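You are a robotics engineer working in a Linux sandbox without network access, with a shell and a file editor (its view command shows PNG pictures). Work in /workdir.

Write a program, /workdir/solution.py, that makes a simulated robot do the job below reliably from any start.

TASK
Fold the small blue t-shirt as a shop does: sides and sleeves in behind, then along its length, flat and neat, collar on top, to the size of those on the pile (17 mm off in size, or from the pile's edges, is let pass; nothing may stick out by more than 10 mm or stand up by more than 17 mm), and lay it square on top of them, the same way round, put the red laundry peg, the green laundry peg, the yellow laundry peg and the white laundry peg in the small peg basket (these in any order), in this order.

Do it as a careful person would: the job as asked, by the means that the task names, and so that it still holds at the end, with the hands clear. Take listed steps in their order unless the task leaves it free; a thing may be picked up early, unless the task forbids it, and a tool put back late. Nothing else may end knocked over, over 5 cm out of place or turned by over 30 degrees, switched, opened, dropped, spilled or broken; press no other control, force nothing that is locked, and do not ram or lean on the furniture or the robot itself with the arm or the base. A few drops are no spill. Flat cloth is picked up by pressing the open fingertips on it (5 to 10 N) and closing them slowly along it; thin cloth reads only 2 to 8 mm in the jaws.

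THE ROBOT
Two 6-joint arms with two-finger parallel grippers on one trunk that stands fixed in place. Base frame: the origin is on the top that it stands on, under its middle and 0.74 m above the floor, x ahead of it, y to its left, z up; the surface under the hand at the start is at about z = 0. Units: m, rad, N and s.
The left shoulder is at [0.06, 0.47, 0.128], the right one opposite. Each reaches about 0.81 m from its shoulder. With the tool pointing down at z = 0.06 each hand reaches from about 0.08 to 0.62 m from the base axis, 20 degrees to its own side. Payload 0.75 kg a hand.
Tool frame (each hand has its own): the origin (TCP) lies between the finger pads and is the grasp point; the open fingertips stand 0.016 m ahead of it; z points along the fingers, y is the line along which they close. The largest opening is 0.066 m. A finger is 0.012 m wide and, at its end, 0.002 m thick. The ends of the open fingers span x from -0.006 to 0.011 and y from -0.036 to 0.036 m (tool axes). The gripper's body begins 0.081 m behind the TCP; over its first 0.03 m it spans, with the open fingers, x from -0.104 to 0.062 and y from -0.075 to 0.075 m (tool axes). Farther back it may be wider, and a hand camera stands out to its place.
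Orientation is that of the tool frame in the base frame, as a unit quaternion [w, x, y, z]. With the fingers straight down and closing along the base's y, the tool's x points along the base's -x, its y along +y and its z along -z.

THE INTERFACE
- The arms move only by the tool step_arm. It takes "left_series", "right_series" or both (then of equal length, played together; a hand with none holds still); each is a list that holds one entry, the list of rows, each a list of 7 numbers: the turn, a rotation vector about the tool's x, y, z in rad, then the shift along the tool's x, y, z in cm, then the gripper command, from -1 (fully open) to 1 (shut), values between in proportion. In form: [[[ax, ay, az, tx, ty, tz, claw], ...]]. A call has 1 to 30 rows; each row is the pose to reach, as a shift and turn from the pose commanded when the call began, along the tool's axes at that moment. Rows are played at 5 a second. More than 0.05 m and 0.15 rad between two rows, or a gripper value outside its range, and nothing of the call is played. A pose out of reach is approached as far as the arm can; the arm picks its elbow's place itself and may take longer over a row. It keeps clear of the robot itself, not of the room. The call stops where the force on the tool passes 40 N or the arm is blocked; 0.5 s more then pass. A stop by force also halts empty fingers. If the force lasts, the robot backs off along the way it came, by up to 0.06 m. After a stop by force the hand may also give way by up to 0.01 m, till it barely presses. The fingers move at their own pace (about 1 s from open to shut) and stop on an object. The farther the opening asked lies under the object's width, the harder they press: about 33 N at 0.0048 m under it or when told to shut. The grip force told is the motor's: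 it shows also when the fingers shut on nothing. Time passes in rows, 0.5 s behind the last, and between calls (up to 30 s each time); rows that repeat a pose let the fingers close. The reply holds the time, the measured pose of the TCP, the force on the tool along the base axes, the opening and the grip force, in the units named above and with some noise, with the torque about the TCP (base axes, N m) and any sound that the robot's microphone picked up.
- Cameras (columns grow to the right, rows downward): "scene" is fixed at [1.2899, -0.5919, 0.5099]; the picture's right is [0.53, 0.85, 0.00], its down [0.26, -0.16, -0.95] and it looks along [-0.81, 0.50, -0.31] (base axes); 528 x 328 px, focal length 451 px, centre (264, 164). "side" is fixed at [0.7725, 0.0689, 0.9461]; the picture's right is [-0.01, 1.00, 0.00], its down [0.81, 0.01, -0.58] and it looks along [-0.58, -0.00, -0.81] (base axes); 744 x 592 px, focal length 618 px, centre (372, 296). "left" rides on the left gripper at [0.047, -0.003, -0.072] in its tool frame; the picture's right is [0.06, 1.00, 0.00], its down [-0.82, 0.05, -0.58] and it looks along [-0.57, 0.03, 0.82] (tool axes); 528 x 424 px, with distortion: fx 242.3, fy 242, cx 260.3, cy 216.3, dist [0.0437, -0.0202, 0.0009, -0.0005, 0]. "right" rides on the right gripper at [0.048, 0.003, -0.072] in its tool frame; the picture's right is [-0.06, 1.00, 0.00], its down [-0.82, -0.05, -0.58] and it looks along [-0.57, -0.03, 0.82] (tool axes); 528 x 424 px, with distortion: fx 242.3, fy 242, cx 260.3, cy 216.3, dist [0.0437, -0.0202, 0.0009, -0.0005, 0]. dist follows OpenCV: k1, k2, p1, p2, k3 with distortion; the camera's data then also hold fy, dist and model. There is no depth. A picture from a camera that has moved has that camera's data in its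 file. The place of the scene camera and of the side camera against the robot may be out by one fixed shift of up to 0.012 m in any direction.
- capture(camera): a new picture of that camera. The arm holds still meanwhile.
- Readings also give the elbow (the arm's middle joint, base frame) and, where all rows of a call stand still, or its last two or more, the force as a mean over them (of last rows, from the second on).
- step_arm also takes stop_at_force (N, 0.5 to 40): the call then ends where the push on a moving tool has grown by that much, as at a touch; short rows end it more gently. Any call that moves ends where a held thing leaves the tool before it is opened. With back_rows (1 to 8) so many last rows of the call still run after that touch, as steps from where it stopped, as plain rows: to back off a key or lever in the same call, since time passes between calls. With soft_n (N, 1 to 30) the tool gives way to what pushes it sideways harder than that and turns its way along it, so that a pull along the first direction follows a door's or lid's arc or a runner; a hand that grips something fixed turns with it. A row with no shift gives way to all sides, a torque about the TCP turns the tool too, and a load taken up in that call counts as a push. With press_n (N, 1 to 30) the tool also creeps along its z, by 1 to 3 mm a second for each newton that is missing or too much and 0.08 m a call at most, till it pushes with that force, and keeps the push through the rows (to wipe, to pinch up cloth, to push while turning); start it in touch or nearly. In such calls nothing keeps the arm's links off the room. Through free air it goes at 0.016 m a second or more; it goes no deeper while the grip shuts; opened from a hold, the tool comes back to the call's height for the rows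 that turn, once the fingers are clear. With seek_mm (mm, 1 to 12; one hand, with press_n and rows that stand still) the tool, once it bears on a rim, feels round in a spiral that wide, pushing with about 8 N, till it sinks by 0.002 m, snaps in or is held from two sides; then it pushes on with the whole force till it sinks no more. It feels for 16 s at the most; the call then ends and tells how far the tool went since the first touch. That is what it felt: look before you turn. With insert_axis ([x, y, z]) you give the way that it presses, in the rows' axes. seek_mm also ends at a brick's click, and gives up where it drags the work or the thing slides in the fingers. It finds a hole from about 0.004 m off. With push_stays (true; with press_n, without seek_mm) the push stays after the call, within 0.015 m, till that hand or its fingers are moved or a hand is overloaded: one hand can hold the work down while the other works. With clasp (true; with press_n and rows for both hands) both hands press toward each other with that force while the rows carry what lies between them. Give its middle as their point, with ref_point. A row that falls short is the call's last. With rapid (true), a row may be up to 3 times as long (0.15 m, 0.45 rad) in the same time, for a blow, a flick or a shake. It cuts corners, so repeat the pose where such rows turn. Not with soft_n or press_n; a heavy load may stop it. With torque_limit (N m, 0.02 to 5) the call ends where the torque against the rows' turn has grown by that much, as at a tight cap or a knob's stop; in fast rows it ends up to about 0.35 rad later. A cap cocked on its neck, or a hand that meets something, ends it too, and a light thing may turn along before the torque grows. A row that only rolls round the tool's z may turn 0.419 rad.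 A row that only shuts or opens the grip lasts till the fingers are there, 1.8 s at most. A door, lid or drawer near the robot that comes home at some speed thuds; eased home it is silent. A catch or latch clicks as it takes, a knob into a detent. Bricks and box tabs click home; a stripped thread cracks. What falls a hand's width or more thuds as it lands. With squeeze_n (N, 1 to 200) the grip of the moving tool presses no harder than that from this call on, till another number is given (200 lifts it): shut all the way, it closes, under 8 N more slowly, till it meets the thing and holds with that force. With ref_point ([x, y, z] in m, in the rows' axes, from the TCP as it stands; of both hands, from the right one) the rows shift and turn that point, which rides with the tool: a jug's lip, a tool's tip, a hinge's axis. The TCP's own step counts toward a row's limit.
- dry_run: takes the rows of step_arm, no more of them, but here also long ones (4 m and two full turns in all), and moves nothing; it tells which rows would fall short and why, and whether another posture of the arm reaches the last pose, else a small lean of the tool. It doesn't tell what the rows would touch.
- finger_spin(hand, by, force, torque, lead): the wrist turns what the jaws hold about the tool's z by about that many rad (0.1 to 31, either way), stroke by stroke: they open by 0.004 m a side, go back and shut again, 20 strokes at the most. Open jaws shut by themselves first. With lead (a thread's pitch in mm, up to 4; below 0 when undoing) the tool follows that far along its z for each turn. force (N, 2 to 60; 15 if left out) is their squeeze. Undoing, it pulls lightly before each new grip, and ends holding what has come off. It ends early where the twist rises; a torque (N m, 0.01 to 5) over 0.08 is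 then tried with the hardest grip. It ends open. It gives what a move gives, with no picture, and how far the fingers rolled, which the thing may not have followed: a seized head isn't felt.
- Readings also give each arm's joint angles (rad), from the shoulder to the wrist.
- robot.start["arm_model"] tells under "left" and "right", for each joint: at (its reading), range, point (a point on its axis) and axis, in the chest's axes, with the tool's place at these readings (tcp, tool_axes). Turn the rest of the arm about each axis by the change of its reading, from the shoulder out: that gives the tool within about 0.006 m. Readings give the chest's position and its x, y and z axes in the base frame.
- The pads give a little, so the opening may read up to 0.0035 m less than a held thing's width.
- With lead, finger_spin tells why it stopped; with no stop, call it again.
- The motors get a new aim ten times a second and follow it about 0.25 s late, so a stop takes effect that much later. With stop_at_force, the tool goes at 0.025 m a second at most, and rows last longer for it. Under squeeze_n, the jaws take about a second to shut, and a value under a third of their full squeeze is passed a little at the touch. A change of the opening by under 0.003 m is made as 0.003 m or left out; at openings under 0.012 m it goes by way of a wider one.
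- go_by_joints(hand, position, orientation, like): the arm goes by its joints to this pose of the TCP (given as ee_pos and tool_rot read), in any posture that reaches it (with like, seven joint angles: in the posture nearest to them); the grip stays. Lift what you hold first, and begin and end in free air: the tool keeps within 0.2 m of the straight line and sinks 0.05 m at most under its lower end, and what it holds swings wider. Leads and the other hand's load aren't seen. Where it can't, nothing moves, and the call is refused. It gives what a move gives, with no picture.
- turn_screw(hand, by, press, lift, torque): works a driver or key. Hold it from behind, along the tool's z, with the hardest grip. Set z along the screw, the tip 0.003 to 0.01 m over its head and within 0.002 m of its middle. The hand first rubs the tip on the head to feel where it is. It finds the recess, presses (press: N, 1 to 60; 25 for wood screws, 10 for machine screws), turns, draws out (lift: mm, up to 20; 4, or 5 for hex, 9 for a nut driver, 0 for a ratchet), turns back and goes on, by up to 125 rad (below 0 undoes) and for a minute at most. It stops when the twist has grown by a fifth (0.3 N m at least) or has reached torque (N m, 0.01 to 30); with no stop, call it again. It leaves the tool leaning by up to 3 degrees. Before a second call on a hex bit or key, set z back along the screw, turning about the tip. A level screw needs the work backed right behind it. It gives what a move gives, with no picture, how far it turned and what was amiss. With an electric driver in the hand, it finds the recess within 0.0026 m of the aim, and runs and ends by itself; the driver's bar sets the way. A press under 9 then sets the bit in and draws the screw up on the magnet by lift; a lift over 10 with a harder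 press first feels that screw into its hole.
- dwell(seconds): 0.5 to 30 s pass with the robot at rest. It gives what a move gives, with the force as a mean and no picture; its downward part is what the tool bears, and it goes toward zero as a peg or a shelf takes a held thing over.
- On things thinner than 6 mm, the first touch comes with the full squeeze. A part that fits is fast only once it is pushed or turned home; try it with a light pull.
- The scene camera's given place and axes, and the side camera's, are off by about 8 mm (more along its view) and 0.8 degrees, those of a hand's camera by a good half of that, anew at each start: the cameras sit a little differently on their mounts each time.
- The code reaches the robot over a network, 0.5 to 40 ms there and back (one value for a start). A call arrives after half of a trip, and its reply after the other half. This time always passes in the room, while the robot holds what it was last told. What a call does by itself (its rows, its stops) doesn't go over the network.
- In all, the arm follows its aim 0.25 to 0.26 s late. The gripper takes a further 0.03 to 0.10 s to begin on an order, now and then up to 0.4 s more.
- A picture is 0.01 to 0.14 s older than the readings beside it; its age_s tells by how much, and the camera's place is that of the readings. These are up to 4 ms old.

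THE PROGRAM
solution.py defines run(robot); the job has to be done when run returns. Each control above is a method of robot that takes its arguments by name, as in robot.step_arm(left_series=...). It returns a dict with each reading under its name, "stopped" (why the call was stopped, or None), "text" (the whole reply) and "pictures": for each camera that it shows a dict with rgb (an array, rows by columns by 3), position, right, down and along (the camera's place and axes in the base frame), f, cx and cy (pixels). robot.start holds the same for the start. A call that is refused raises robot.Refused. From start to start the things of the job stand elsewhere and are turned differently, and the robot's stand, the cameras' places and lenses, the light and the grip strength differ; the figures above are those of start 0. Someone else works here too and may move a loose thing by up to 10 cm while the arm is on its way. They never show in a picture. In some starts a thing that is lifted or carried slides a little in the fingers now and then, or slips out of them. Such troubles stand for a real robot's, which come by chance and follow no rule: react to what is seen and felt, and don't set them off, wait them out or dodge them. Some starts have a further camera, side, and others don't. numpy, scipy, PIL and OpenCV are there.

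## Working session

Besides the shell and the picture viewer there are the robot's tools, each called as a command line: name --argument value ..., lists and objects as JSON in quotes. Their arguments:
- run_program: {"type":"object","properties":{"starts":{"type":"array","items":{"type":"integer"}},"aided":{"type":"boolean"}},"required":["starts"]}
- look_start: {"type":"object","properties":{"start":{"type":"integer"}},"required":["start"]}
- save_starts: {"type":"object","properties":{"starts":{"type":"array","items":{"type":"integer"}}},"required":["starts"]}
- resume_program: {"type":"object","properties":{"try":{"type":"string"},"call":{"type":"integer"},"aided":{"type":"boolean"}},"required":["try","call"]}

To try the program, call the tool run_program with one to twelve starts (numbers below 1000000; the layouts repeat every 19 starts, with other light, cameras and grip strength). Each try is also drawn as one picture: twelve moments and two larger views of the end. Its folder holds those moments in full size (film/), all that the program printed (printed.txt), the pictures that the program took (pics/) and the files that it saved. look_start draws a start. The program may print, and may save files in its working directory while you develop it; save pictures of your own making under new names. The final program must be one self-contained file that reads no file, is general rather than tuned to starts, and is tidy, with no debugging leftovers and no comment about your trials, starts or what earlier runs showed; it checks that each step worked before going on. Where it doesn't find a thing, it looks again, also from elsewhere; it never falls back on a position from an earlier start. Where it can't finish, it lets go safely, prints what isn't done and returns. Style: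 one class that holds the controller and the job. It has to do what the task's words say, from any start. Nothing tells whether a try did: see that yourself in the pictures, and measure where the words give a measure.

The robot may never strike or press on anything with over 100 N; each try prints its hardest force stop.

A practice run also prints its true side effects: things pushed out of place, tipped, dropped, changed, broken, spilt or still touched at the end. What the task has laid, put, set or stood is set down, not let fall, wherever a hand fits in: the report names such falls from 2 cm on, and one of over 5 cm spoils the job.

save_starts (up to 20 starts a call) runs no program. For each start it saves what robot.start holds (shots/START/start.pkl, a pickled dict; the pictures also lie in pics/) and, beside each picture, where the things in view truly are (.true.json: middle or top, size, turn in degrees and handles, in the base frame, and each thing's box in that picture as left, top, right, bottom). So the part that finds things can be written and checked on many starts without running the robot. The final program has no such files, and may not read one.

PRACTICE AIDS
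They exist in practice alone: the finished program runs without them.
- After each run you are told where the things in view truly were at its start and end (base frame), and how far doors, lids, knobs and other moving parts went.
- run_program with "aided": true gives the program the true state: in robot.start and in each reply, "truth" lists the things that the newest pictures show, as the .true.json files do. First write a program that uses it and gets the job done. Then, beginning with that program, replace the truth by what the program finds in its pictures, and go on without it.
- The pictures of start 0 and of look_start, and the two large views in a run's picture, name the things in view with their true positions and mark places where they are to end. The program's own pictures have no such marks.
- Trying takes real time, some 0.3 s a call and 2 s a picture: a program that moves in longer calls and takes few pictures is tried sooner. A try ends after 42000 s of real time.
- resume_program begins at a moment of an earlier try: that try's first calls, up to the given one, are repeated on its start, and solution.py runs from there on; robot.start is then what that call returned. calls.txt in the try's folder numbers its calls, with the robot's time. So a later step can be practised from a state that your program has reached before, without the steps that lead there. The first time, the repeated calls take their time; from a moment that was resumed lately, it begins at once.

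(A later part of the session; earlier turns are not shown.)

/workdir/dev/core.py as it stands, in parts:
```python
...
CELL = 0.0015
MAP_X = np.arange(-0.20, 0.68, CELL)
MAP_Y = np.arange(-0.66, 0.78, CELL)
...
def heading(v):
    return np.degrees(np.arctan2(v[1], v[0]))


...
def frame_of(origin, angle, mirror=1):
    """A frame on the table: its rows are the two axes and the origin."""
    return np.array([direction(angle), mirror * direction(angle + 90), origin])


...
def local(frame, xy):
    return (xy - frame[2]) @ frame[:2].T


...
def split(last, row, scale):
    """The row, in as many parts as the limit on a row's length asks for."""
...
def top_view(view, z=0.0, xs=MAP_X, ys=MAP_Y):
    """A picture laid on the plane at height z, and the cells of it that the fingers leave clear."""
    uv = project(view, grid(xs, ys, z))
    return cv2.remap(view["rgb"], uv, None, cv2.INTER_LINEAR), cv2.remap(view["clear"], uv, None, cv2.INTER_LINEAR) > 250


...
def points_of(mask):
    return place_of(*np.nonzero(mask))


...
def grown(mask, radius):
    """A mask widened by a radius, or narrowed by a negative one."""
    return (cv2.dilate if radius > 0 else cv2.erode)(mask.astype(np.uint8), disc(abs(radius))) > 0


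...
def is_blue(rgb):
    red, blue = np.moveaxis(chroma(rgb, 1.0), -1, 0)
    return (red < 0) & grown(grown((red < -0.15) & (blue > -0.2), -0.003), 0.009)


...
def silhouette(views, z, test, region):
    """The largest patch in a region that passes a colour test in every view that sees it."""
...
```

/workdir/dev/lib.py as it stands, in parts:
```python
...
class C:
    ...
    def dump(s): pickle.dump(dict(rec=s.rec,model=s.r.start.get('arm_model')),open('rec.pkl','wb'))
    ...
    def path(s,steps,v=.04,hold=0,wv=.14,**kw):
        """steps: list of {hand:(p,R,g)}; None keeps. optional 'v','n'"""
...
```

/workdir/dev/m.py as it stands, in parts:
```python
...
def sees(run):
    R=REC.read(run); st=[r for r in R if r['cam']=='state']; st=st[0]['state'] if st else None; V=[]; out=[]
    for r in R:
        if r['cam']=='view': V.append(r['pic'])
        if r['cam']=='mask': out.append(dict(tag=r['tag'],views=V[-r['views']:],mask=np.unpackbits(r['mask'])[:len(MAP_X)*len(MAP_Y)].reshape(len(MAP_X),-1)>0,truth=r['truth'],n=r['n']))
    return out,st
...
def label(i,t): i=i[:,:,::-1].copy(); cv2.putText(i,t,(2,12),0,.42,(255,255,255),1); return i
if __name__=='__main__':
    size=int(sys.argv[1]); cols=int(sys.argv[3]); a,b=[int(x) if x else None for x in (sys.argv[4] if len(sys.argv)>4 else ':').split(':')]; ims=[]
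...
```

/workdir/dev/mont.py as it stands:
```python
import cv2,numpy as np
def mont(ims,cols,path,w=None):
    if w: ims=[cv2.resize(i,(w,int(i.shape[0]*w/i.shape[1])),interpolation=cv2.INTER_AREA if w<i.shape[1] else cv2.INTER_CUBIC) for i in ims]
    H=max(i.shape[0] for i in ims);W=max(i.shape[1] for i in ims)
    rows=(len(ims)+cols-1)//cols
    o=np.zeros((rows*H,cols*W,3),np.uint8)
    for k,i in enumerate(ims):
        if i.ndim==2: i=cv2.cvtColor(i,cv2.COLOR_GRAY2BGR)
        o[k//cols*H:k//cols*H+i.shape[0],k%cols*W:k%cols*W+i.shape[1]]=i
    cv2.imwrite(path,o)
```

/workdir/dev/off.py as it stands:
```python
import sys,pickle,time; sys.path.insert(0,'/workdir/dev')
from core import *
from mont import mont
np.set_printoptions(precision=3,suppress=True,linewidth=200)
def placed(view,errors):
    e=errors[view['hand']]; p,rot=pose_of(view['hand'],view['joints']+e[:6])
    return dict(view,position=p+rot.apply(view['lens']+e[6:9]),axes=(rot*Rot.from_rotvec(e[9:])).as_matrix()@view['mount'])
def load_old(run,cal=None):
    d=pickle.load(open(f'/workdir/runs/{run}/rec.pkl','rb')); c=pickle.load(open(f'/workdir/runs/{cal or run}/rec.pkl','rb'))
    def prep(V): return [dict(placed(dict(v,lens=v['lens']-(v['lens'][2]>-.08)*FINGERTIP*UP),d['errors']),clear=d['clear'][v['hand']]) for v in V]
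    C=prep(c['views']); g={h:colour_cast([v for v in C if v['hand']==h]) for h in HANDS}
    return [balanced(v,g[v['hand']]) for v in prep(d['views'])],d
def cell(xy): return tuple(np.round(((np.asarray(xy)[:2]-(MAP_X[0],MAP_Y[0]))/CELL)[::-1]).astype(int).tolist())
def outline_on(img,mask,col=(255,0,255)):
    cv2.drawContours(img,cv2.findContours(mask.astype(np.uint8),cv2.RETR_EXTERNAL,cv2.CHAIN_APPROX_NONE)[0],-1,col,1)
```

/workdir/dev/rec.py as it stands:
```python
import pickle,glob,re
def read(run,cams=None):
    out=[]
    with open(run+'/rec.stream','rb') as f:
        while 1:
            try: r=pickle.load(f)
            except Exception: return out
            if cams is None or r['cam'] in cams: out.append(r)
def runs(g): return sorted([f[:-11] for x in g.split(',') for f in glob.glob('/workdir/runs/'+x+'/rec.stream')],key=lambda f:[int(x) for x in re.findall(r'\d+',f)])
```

View /workdir/dev/a.png

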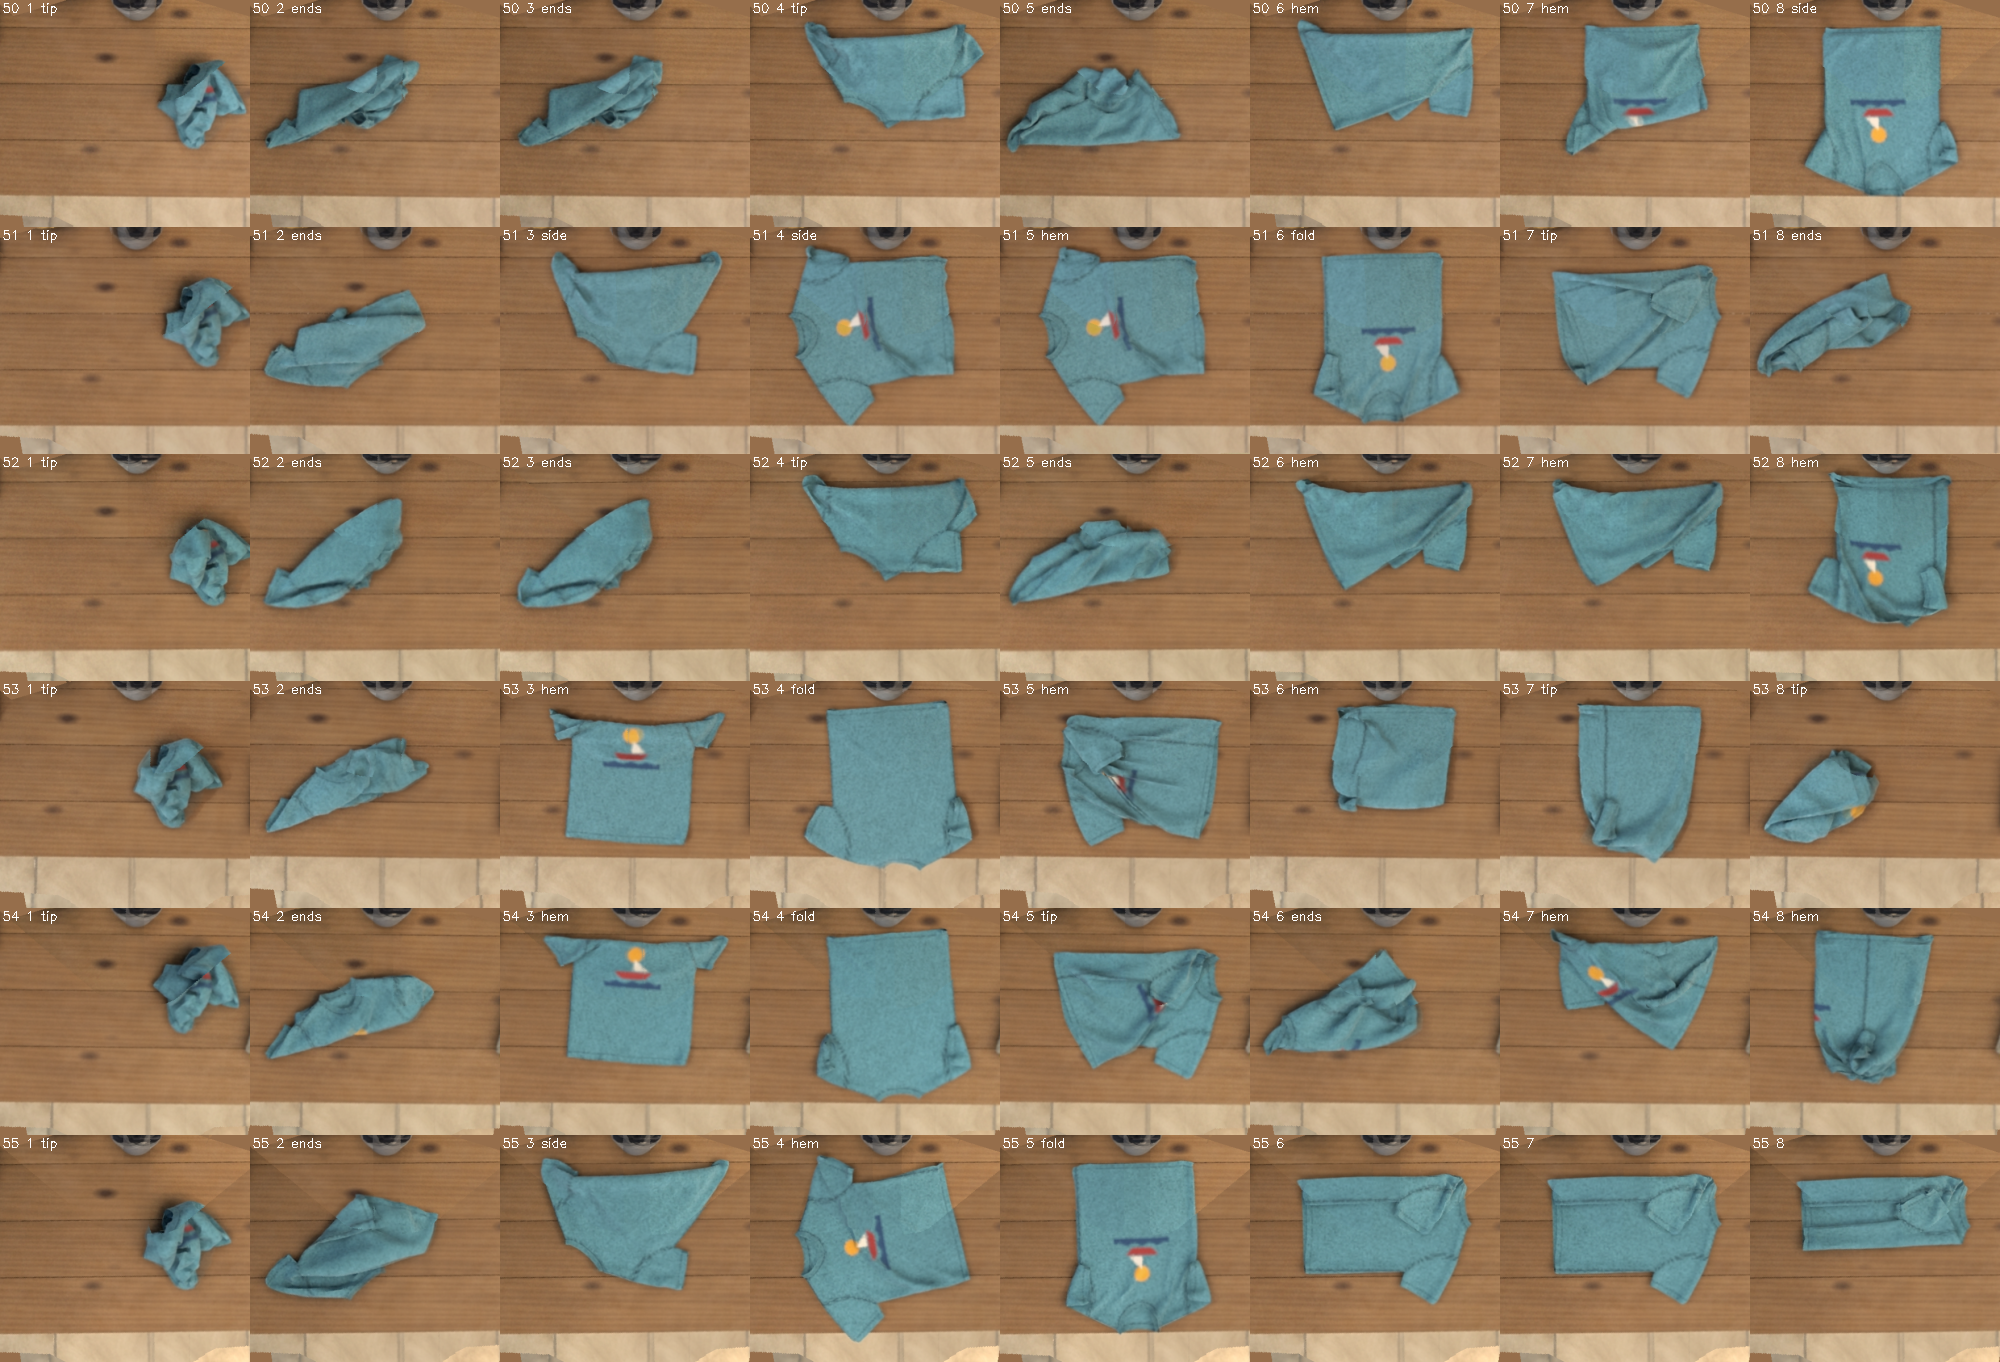

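```bash
cd /workdir; cat > dev/hm.py <<'E'
# hm.py runs tags : plane-sweep height maps from the close views
import sys; sys.path.insert(0,'/workdir/dev')
from off import *
import rec as REC
def heights(views,c,zs,r=.15,win=9):
    xs,ys=np.arange(c[0]-r,c[0]+r,CELL),np.arange(c[1]-r,c[1]+r,CELL); costs=[]; pics=[]
    for z in zs:
        F=[];S=[];P=[]
        for v in views:
            p,s=top_view(v,z,xs,ys); g=np.log(p.astype(np.float32)+8); g=cv2.GaussianBlur(g,(0,0),.7)-cv2.GaussianBlur(g,(0,0),4)
            g/=np.sqrt(cv2.GaussianBlur((g*g).sum(-1),(0,0),4)+1e-4)[...,None]; F.append(g); S.append(grown(s,-.008)); P.append(p)
        F=np.array(F); S=np.array(S)[...,None].astype(np.float32); n=S.sum(0); m=(F*S).sum(0)/np.maximum(n,1)
        var=(((F-m)**2*S).sum(0)/np.maximum(n-1,1)).sum(-1); var[n[...,0]<2]=.8
        costs.append(cv2.GaussianBlur(var,(0,0),win/2.5)); pics.append((np.array(P)*S).sum(0)/np.maximum(n,1))
    k=cv2.medianBlur(np.argmin(costs,0).astype(np.uint8),5)
    return zs[k],np.take_along_axis(np.array(pics),k[None,...,None],0)[0].astype(np.uint8)
if __name__=='__main__':
    tags=sys.argv[2].split(','); ims=[]
    for run in REC.runs(sys.argv[1]):
        cur=None; G={}
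        for r in REC.read(run,('mark','view')):
            if r['cam']=='mark': cur=r['tag']
            elif cur in tags: G.setdefault(cur,[]).append(r)
        for t,R in G.items():
            V=[r['pic'] for r in R]; c=points_of(silhouette(V[:1],.05 if t.startswith('stack') else .02,is_blue,np.ones((len(MAP_X),len(MAP_Y)),bool))).mean(0)
            base=.042*t.startswith('stack'); H,P=heights(V,c,np.arange(-.004,base+.056,.0015))
            col=cv2.applyColorMap(np.clip((H-base)/.05*255,0,255).astype(np.uint8),cv2.COLORMAP_TURBO); b=grown(is_blue(P),-.006)
            a,col=[cv2.resize(i,None,fx=1.6,fy=1.6) for i in (P[:,:,::-1],col)]
            cv2.putText(a,f"{run.split('/')[-1]} {t} "+str(np.round(np.percentile(H[b]-base,[10,50,90,99])*1000).astype(int)),(2,12),0,.4,(255,255,255),1); ims+=[a,col]
    mont(ims,int(sys.argv[3]) if len(sys.argv)>3 else 6,'/workdir/dev/a.png')
E
time python dev/hm.py 023_start57,023_start60 packet,patted,stack
```

```text
real	0m4.818s
user	0m4.746s
sys	0m0.216s
```

View /workdir/dev/a.png

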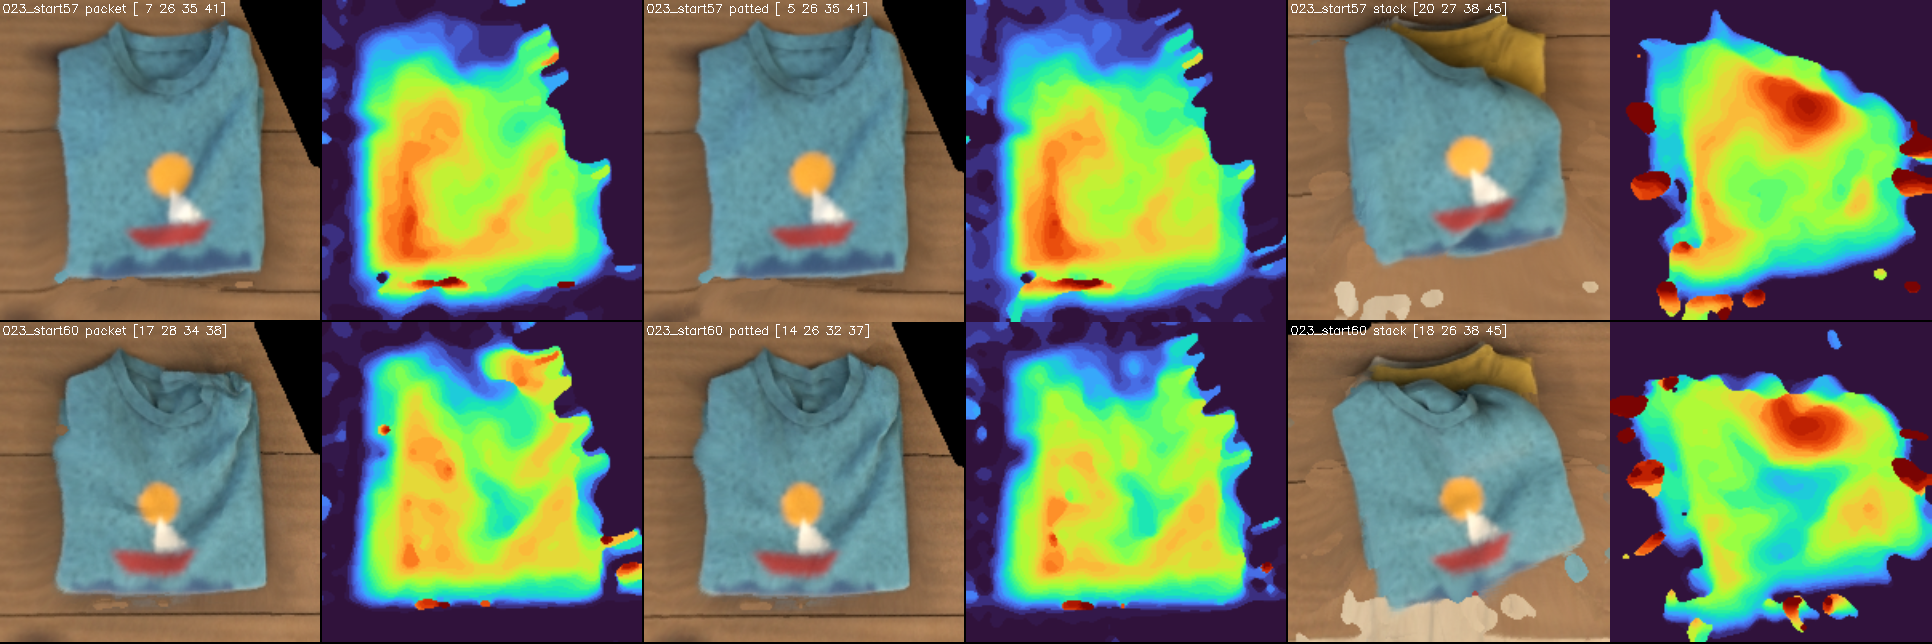

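```bash
cd /workdir; cat > dev/t.py <<'E'
import sys; sys.path.insert(0,'/workdir/dev')
from off import *
import rec as REC
out=[]
for run in REC.runs('022*,023*'):
    R=REC.read(run,('state','side')); st=[r for r in R if r['cam']=='state'][0]['state']; T=R[0]['truth']; y,c=T.get('folded yellow t-shirt'),T.get('folded cream t-shirt')
    n=int(run.split('start')[1]); out.append((n,st['front'],st['pile']))
    print(n,n%19,'front %.3f'%st['front'],'pile',st['pile'][2],'%.0f'%heading(st['pile'][0]), '' if not(y and c) else f"cream off {np.round(1000*local(frame_of(y['centre'][:2],y['yaw']-90),np.array(c['centre'][:2])))} {c['yaw']-y['yaw']:.0f}")
pickle.dump(out,open('dev/piles.pkl','wb'))
E
python dev/t.py; cat dev/fake.py; cat dev/ed.py dev/mk.sh
```

```text
38 0 front 0.513 pile [0.305 0.524] 4 cream off [-11.  -5.] -2
39 1 front 0.522 pile [0.319 0.43 ] 3 cream off [-10.  -4.] -2
40 2 front 0.508 pile [0.303 0.54 ] -30 cream off [-6. -7.] -3
41 3 front 0.513 pile [0.353 0.476] 11 cream off [-13. -10.] -3
"""kinematic dry run of the job over the 19 layouts with scripted cloth"""
import sys,json,glob,traceback; sys.path.insert(0,'/workdir/dev')
import core; from core import *
np.set_printoptions(precision=3,suppress=True,linewidth=200)
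from off import cell,mont
ims=[]
def truth(n):
    T={}
    for f in glob.glob(f'/workdir/shots/{n}/pics/*.true.json'):
        d=json.load(open(f)); d=d if isinstance(d,list) else next(v for v in d.values() if isinstance(v,list))
        for t in d:
            if 'centre' in t: T[t['name']]=t
    T.setdefault('folded yellow t-shirt',dict(centre=[.27+.005*n,.56-.012*n,0],yaw=90+[-30,18,0][n%3]))
    return T
class Robot:
    class Refused(Exception): pass
    def __init__(s):
        s.P={LEFT:(np.array([.396,.469,.19]),tool(0)),RIGHT:(np.array([.28,-.31,.34]),tool(0))}; s.w={h:.066 for h in HANDS}; s.held=.003; s.clock=0; s.worst={}; s.where={}; s.tag=''; s.start=s.reply()
    def reply(s):
        r=dict(stopped=None,text='',clock=s.clock)
        for h in HANDS:
            p,rot=s.P[h]; x,y,z,w=rot.as_quat(); low=p[2]-abs(rot.apply([0,1,0])[2])*s.w[h]/2
            r.update({h+'_ee_pos':p-FINGERTIP*rot.apply(UP),h+'_tool_rot':np.array([w,x,y,z]),h+'_gripper_width':s.w[h],h+'_gripper_force':0,h+'_ft_force':np.array([0,0,max(0,2500*(.003-low))]),h+'_joint angles':np.zeros(7)})
        return r
    def go_by_joints(s,**k): return s.reply()
    def step_arm(s,rapid=False,stop_at_force=None,press_n=None,**k):
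        for key,(rows,) in k.items():
            h=key[:-7]; p0,r0=s.P[h]; t0=p0-FINGERTIP*r0.apply(UP); last=np.zeros(6); assert len(rows)<=30
            for row in rows:
                row=np.array(row); sc=3 if rapid else 1
                assert np.linalg.norm(row[3:6]-last[3:])<=5*sc,('shift',s.tag); assert (Rot.from_rotvec(last[:3]).inv()*Rot.from_rotvec(row[:3])).magnitude()<=.15*sc,('turn',s.tag); last=row[:6]
                rot=r0*Rot.from_rotvec(row[:3]); p=t0+r0.apply(row[3:6]/100)+FINGERTIP*rot.apply(UP); s.check(h,p,rot)
            s.P[h]=p,rot; s.w[h]=max(s.held,(1-row[6])*.033)
        s.clock+=len(rows)*.2+.5
        if min(np.linalg.norm(a-b)-ra-rb for a,ra in zip(balls_of(*s.P[LEFT]),HAND_BALLS[:,3]) for b,rb in zip(balls_of(*s.P[RIGHT]),HAND_BALLS[:,3]))<.01: s.worst[s.tag,'both','hands']=1
        return s.reply()
    def check(s,h,p,rot):
        for k,v in limits(h,p,rot).items():
            if v>s.worst.get((s.tag,h[0],k),0): s.worst[s.tag,h[0],k]=round(float(v),3); s.where[s.tag,h[0],k]=np.round(p,2).tolist(),np.round(stance_of(h,p,rot)).tolist()
def limits(h,p,rot):
    q,span=joints_of(h,p,rot); B=balls_of(p,rot); R=HAND_BALLS[:,3]; w,sh=B[-1,:2],SHOULDER[h][:2]; f=np.clip(-(w-sh)@sh/((w-sh)@(w-sh)),0,1)
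    return dict(span=span-.59,near=.18-span,pitchlo=.15-q[4],pitchhi=q[4]-2.17,twist=abs(q[3])-2.2,roll=abs(q[5])-2.98,mast=(R+.028-np.hypot(B[:,0],B[:,1])).max(),arm=.06-np.linalg.norm(sh+f*(w-sh)),table=(R-B[:,2]).max(),
                basket=((R+.053-B[:,2])*(np.linalg.norm(B[:,:2]-BASKET_PARK,axis=1)<.095+R*.7)).max())
def poly(P):
    m=np.zeros((len(MAP_X),len(MAP_Y)),np.uint8); cv2.fillPoly(m,[np.round((P-(MAP_X[0],MAP_Y[0]))/CELL)[:,::-1].astype(np.int32)],1); return m>0
class Fake(ShirtFolder):
    def __init__(s,n):
        s.n=n; s.T=truth(n); super().__init__(Robot()); s.friction={h:np.zeros(6)+1e-9 for h in HANDS}; s.sag={h:np.zeros(6) for h in HANDS}; s.log=[]
        s.pegs={c:(np.array(s.T[c+' laundry peg']['centre'][:2]),s.T[c+' laundry peg']['yaw']) for c in PEG_COLOURS}; s.bk=np.array(s.T['small peg basket']['centre'][:2])
        s.F=frame_of(s.T['small blue t-shirt']['centre'][:2],0); s.shape=np.array([(0,-.11),(.04,-.1),(.12,0),(.05,.1),(-.08,.03)]); s.up=n%2==0; s.k=0
        core.find_peg=lambda pic,c,*a: s.pegs[c]; core.mosaic=lambda *a: np.zeros((len(MAP_X),len(MAP_Y),3),np.uint8); core.find_basket=lambda *a: s.bk.copy(); core.print_on=lambda *a: [0]*500*s.up
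    def attempt(s,step,*a,**k):
        old=s.robot.tag; s.robot.tag=step.__name__
        try: return step(*a)
        finally: s.robot.tag=old
    def look(s,h): return None
    def calibrate(s): s.front=[.466,.5,.535][s.n%3]; s.table=(MAP_X[:,None]<s.front+.03)&(MAP_Y>-.56); s.travel({h:viewpoint(h,*STAND_BY) for h in HANDS})
    def locate_pile(s):
        t=s.T['folded yellow t-shirt']; s.pile=frame_of(t['centre'][:2],wrap(t['yaw']-90,180)); s.peek(LEFT,s.pile[2],.3)
    def release(s,*a): s.at={h:s.aim[h][0][:2] for h in HANDS}; super().release(*a)
    def follow(s,*st,**k):
        if s.robot.tag=='move_basket' and s.opening[RIGHT]==0: s.bk=s.aim[RIGHT][0][:2]-.078*direction(20)
        super().follow(*st,**k)
        if s.robot.tag=='turn_strip' and s.opening[RIGHT]==0 and .009<s.aim[RIGHT][0][2]<.011: s.at={h:s.aim[h][0][:2] for h in HANDS}; s.rigid()
    def pick_peg(s,c,*a): s.c=c; s.robot.held=.016; return super().pick_peg(c,*a)
    def set_peg_down(s,held,spot,angle,**k): super().set_peg_down(held,spot,angle,**k); s.pegs[s.c]=(spot,angle); s.robot.held=.003
    def see_shirt(s,z=0):
        s.survey(); m=poly(on(s.F,*s.shape.T))&s.table; i=np.dstack([m*200]*3).astype(np.uint8); ims.append(i); return None,m
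    def corner_hold(s,f,mis,*a):
        for xy,e in zip(on(f,*OUTLINE.T),mis): cv2.circle(ims[-1],cell(xy),3,(0,255,0) if abs(e)<.009 else (0,0,255),-1)
        return super().corner_hold(f,mis,*a)
    def pinch(s,g,*a): super().pinch(g,*a); s.g={h:local(s.F,s.aim[h][0][:2]) for h in g}
    def rigid(s,far=None):
        a,b=s.g[LEFT],s.g[RIGHT]; A,B=s.at[LEFT],s.at[RIGHT]; old=np.linalg.det(s.F[:2])
        for m in ([round(old)] if far is None else (1,-1)):
            F=frame_of((0,0),heading(A-B)-m*heading(a-b),m); F[2]=(A+B)/2-on(F,*(a+b)/2)
            if far is None or on(F,*far)[0]>(A+B)[0]/2: break
        s.up^=bool(m!=round(old)); s.F=F
    def hang_out(s,p): s.log.append('hang'); super().hang_out(p); s.F=frame_of((.19,.08),heading((.2,-.435))); s.shape=np.array([(0,0),(.1,.08),(.47,0),(.12,-.08)])
    def lay_out(s,*a):
        super().lay_out(*a); s.k+=1
        if s.k==1:
            s.log.append('ends'); m=1 if s.n%4<2 else -1
            if s.n%5<3: s.g={LEFT:np.array([.01,.145]),RIGHT:np.array([.33,-.21])}; s.shape=np.vstack([SHIRT[:10],[(.22,-.12)]])
            else: s.g={LEFT:np.array([.33,.21]),RIGHT:np.array([.33,-.21])}; s.shape=np.clip(SHIRT,-1,(.35,1))
            if m<0: s.g={LEFT:s.g[RIGHT],RIGHT:s.g[LEFT]}
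            s.rigid((.335,.232) if s.n%5<3 else (0,0))
        else: s.log.append({True:'hem',False:'side' if max(g[0] for g in s.g.values())<.36 else 'fold'}[bool(max(g[0] for g in s.g.values())<.1)]); s.rigid((.218,0)); s.shape=SHIRT
    def fold_first_side(s,f):
        ok=super().fold_first_side(f)
        if ok: s.shape=narrowed(-.0945,1)*(1,-np.sign(s.g[LEFT][1]))
        return ok
    def fold_second_side(s): super().fold_second_side(); s.shape=narrowed(-.092,.092)
    def fold_length(s):
        super().fold_length(); e=s.ends; s.F=frame_of((e-.044,0),0); s.shape=np.array([(0,-.092),(0,.092),(.224,.092),(.224,-.092)]); s.log.append(f'packet x {e-.044:.3f}')
    def check_grip(s,*h): s.ends=s.aim[LEFT][0][0]; super().check_grip(*h)
if __name__=='__main__':
  for n in (map(int,sys.argv[1:]) if sys.argv[1:] else range(19)):
    c=Fake(n)
    try: c.do_job()
    except Exception as e: print(n,'FAIL',repr(e),traceback.extract_tb(e.__traceback__)[-1].lineno)
    print(n,'front',c.front,'t',round(c.robot.clock),*c.log,'|',*[f'{k[0][:6]}.{k[1]}.{k[2]} {v} {c.robot.where.get(k)}'.replace(', ',',').replace('.0,',',') for k,v in c.robot.worst.items() if v>.005])
  mont([cv2.resize(i[100:,180:700],None,fx=.3,fy=.3,interpolation=cv2.INTER_AREA) for i in ims[:40]],10,'a.png')
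def sub(f,*pairs):
    f='/workdir/dev/'+f; s=open(f).read()
    for a,b in pairs:
        assert s.count(a)>=1,(f,a); s=s.replace(a,b)
    open(f,'w').write(s)
def between(f,a,b,new):
    f='/workdir/dev/'+f; s=open(f).read(); i=s.index(a); j=s.index(b,i) if b else len(s); open(f,'w').write(s[:i]+new+s[j:])
A,B,C,D='parts/a_geo.py','parts/b_vis.py','parts/c_ctl.py','parts/d_job.py'
#!/bin/bash
cd /workdir/dev; cat parts/a_geo.py parts/b_vis.py parts/c_ctl.py parts/d_job.py > core.py; python -m pyflakes core.py 2>/dev/null; python -c "import core"; wc -l core.pyTraceback (most recent call last):
  File "/workdir/dev/t.py", line 8, in <module>
    print(n,n%19,'front %.3f'%st['front'],'pile',st['pile'][2],'%.0f'%heading(st['pile'][0]), '' if not(y and c) else f"cream off {np.round(1000*local(frame_of(y['centre'][:2],y['yaw']-90),np.array(c['centre'][:2])))} {c['yaw']-y['yaw']:.0f}")
                                                 ~~~~~~~~~~^^^
TypeError: 'NoneType' object is not subscriptable
```

```bash
cd /workdir; sed -i "s/    n=int(run.split/    if st['pile'] is None: continue\n    n=int(run.split/" dev/t.py; python dev/t.py
```

```text
38 0 front 0.513 pile [0.305 0.524] 4 cream off [-11.  -5.] -2
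39 1 front 0.522 pile [0.319 0.43 ] 3 cream off [-10.  -4.] -2
40 2 front 0.508 pile [0.303 0.54 ] -30 cream off [-6. -7.] -3
41 3 front 0.513 pile [0.353 0.476] 11 cream off [-13. -10.] -3
43 5 front 0.513 pile [0.299 0.367] -0 cream off [-10.  -3.] -3
44 6 front 0.519 pile [0.308 0.573] -26 cream off [-6. -8.] -2
45 7 front 0.513 pile [0.328 0.399] -2 cream off [-10.  -2.] -3
46 8 front 0.472 pile [0.301 0.394] -2 cream off [-10.  -1.] -3
47 9 front 0.522 pile [0.338 0.58 ] 14 cream off [-12. -10.] -2
48 10 front 0.520 pile [0.323 0.539] -20 cream off [-8. -7.] -2
49 11 front 0.525 pile [0.304 0.464] 18 cream off [-12.  -8.] -3
50 12 front 0.519 pile [0.321 0.523] -0 cream off [-10.  -2.] -2
51 13 front 0.525 pile [0.355 0.496] 2 cream off [-11.  -5.] -2
52 14 front 0.517 pile [0.311 0.584] -6 cream off [-10.   3.] -3
53 15 front 0.466 pile [0.3   0.399] -5 cream off [-10.   0.] -3
54 16 front 0.516 pile [0.309 0.402] -14 cream off [-10.  -3.] -3
55 17 front 0.522 pile [0.33  0.587] 20 cream off [-12.  -8.] -2
56 18 front 0.519 pile [0.26  0.315] -10 cream off [-10.   0.] -3
57 0 front 0.513 pile [0.307 0.526] 5 cream off [-11.  -5.] -2
58 1 front 0.522 pile [0.32  0.428] 1 cream off [-10.  -4.] -2
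59 2 front 0.508 pile [0.305 0.541] -30 cream off [-6. -7.] -3
60 3 front 0.513 pile [0.352 0.477] 11 cream off [-13. -10.] -3
61 4 front 0.517 pile [0.367 0.504] 12 cream off [-13. -10.] -3
```

```bash
cd /workdir; cat > dev/t.py <<'E'
import sys; sys.path.insert(0,'/workdir/dev')
from m import *
from hm import heights
ims=[]
for run,idx in (('023_start57',(-7,-5,-1)),('023_start51',(3,5,6))):
    S,st=sees('/workdir/runs/'+run)
    for i in idx:
        s=S[i]; c=points_of(s['mask']).mean(0); t=time.time()
        H,P=heights(s['views'],c,np.arange(-.004,.05,.0015),r=.25,win=12)
        col=cv2.applyColorMap(np.clip(H/.045*255,0,255).astype(np.uint8),cv2.COLORMAP_TURBO); b=grown(is_blue(P),-.006); a=P[:,:,::-1].copy()
        cv2.putText(a,f"{run[-2:]} {s['tag']} "+str(np.round(np.percentile(H[b],[10,50,90,99])*1000).astype(int))+' %.3f %.1fs'%(s['truth']['small blue t-shirt']['top_z'],time.time()-t),(2,12),0,.4,(255,255,255),1); ims+=[a,col]
mont(ims,6,'/workdir/dev/a.png')
E
python dev/t.py
```

```text
(no output)
```

View /workdir/dev/a.png

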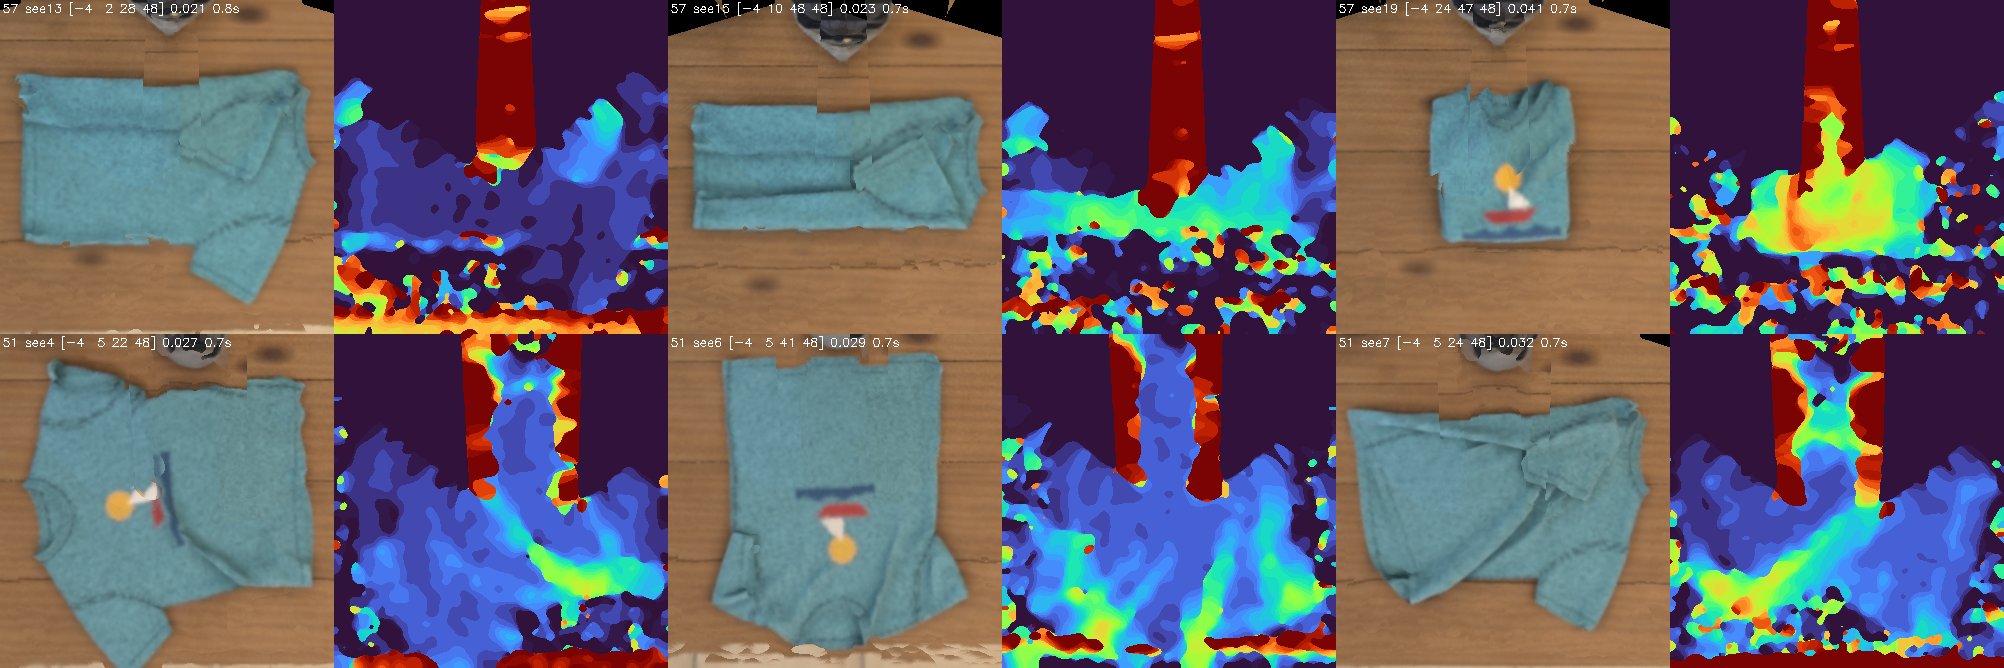

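```bash
cd /workdir; python dev/m.py 200 '023_start5[6-9],023_start6[01]' 10 1:11 o
```

```text
(no output)
```

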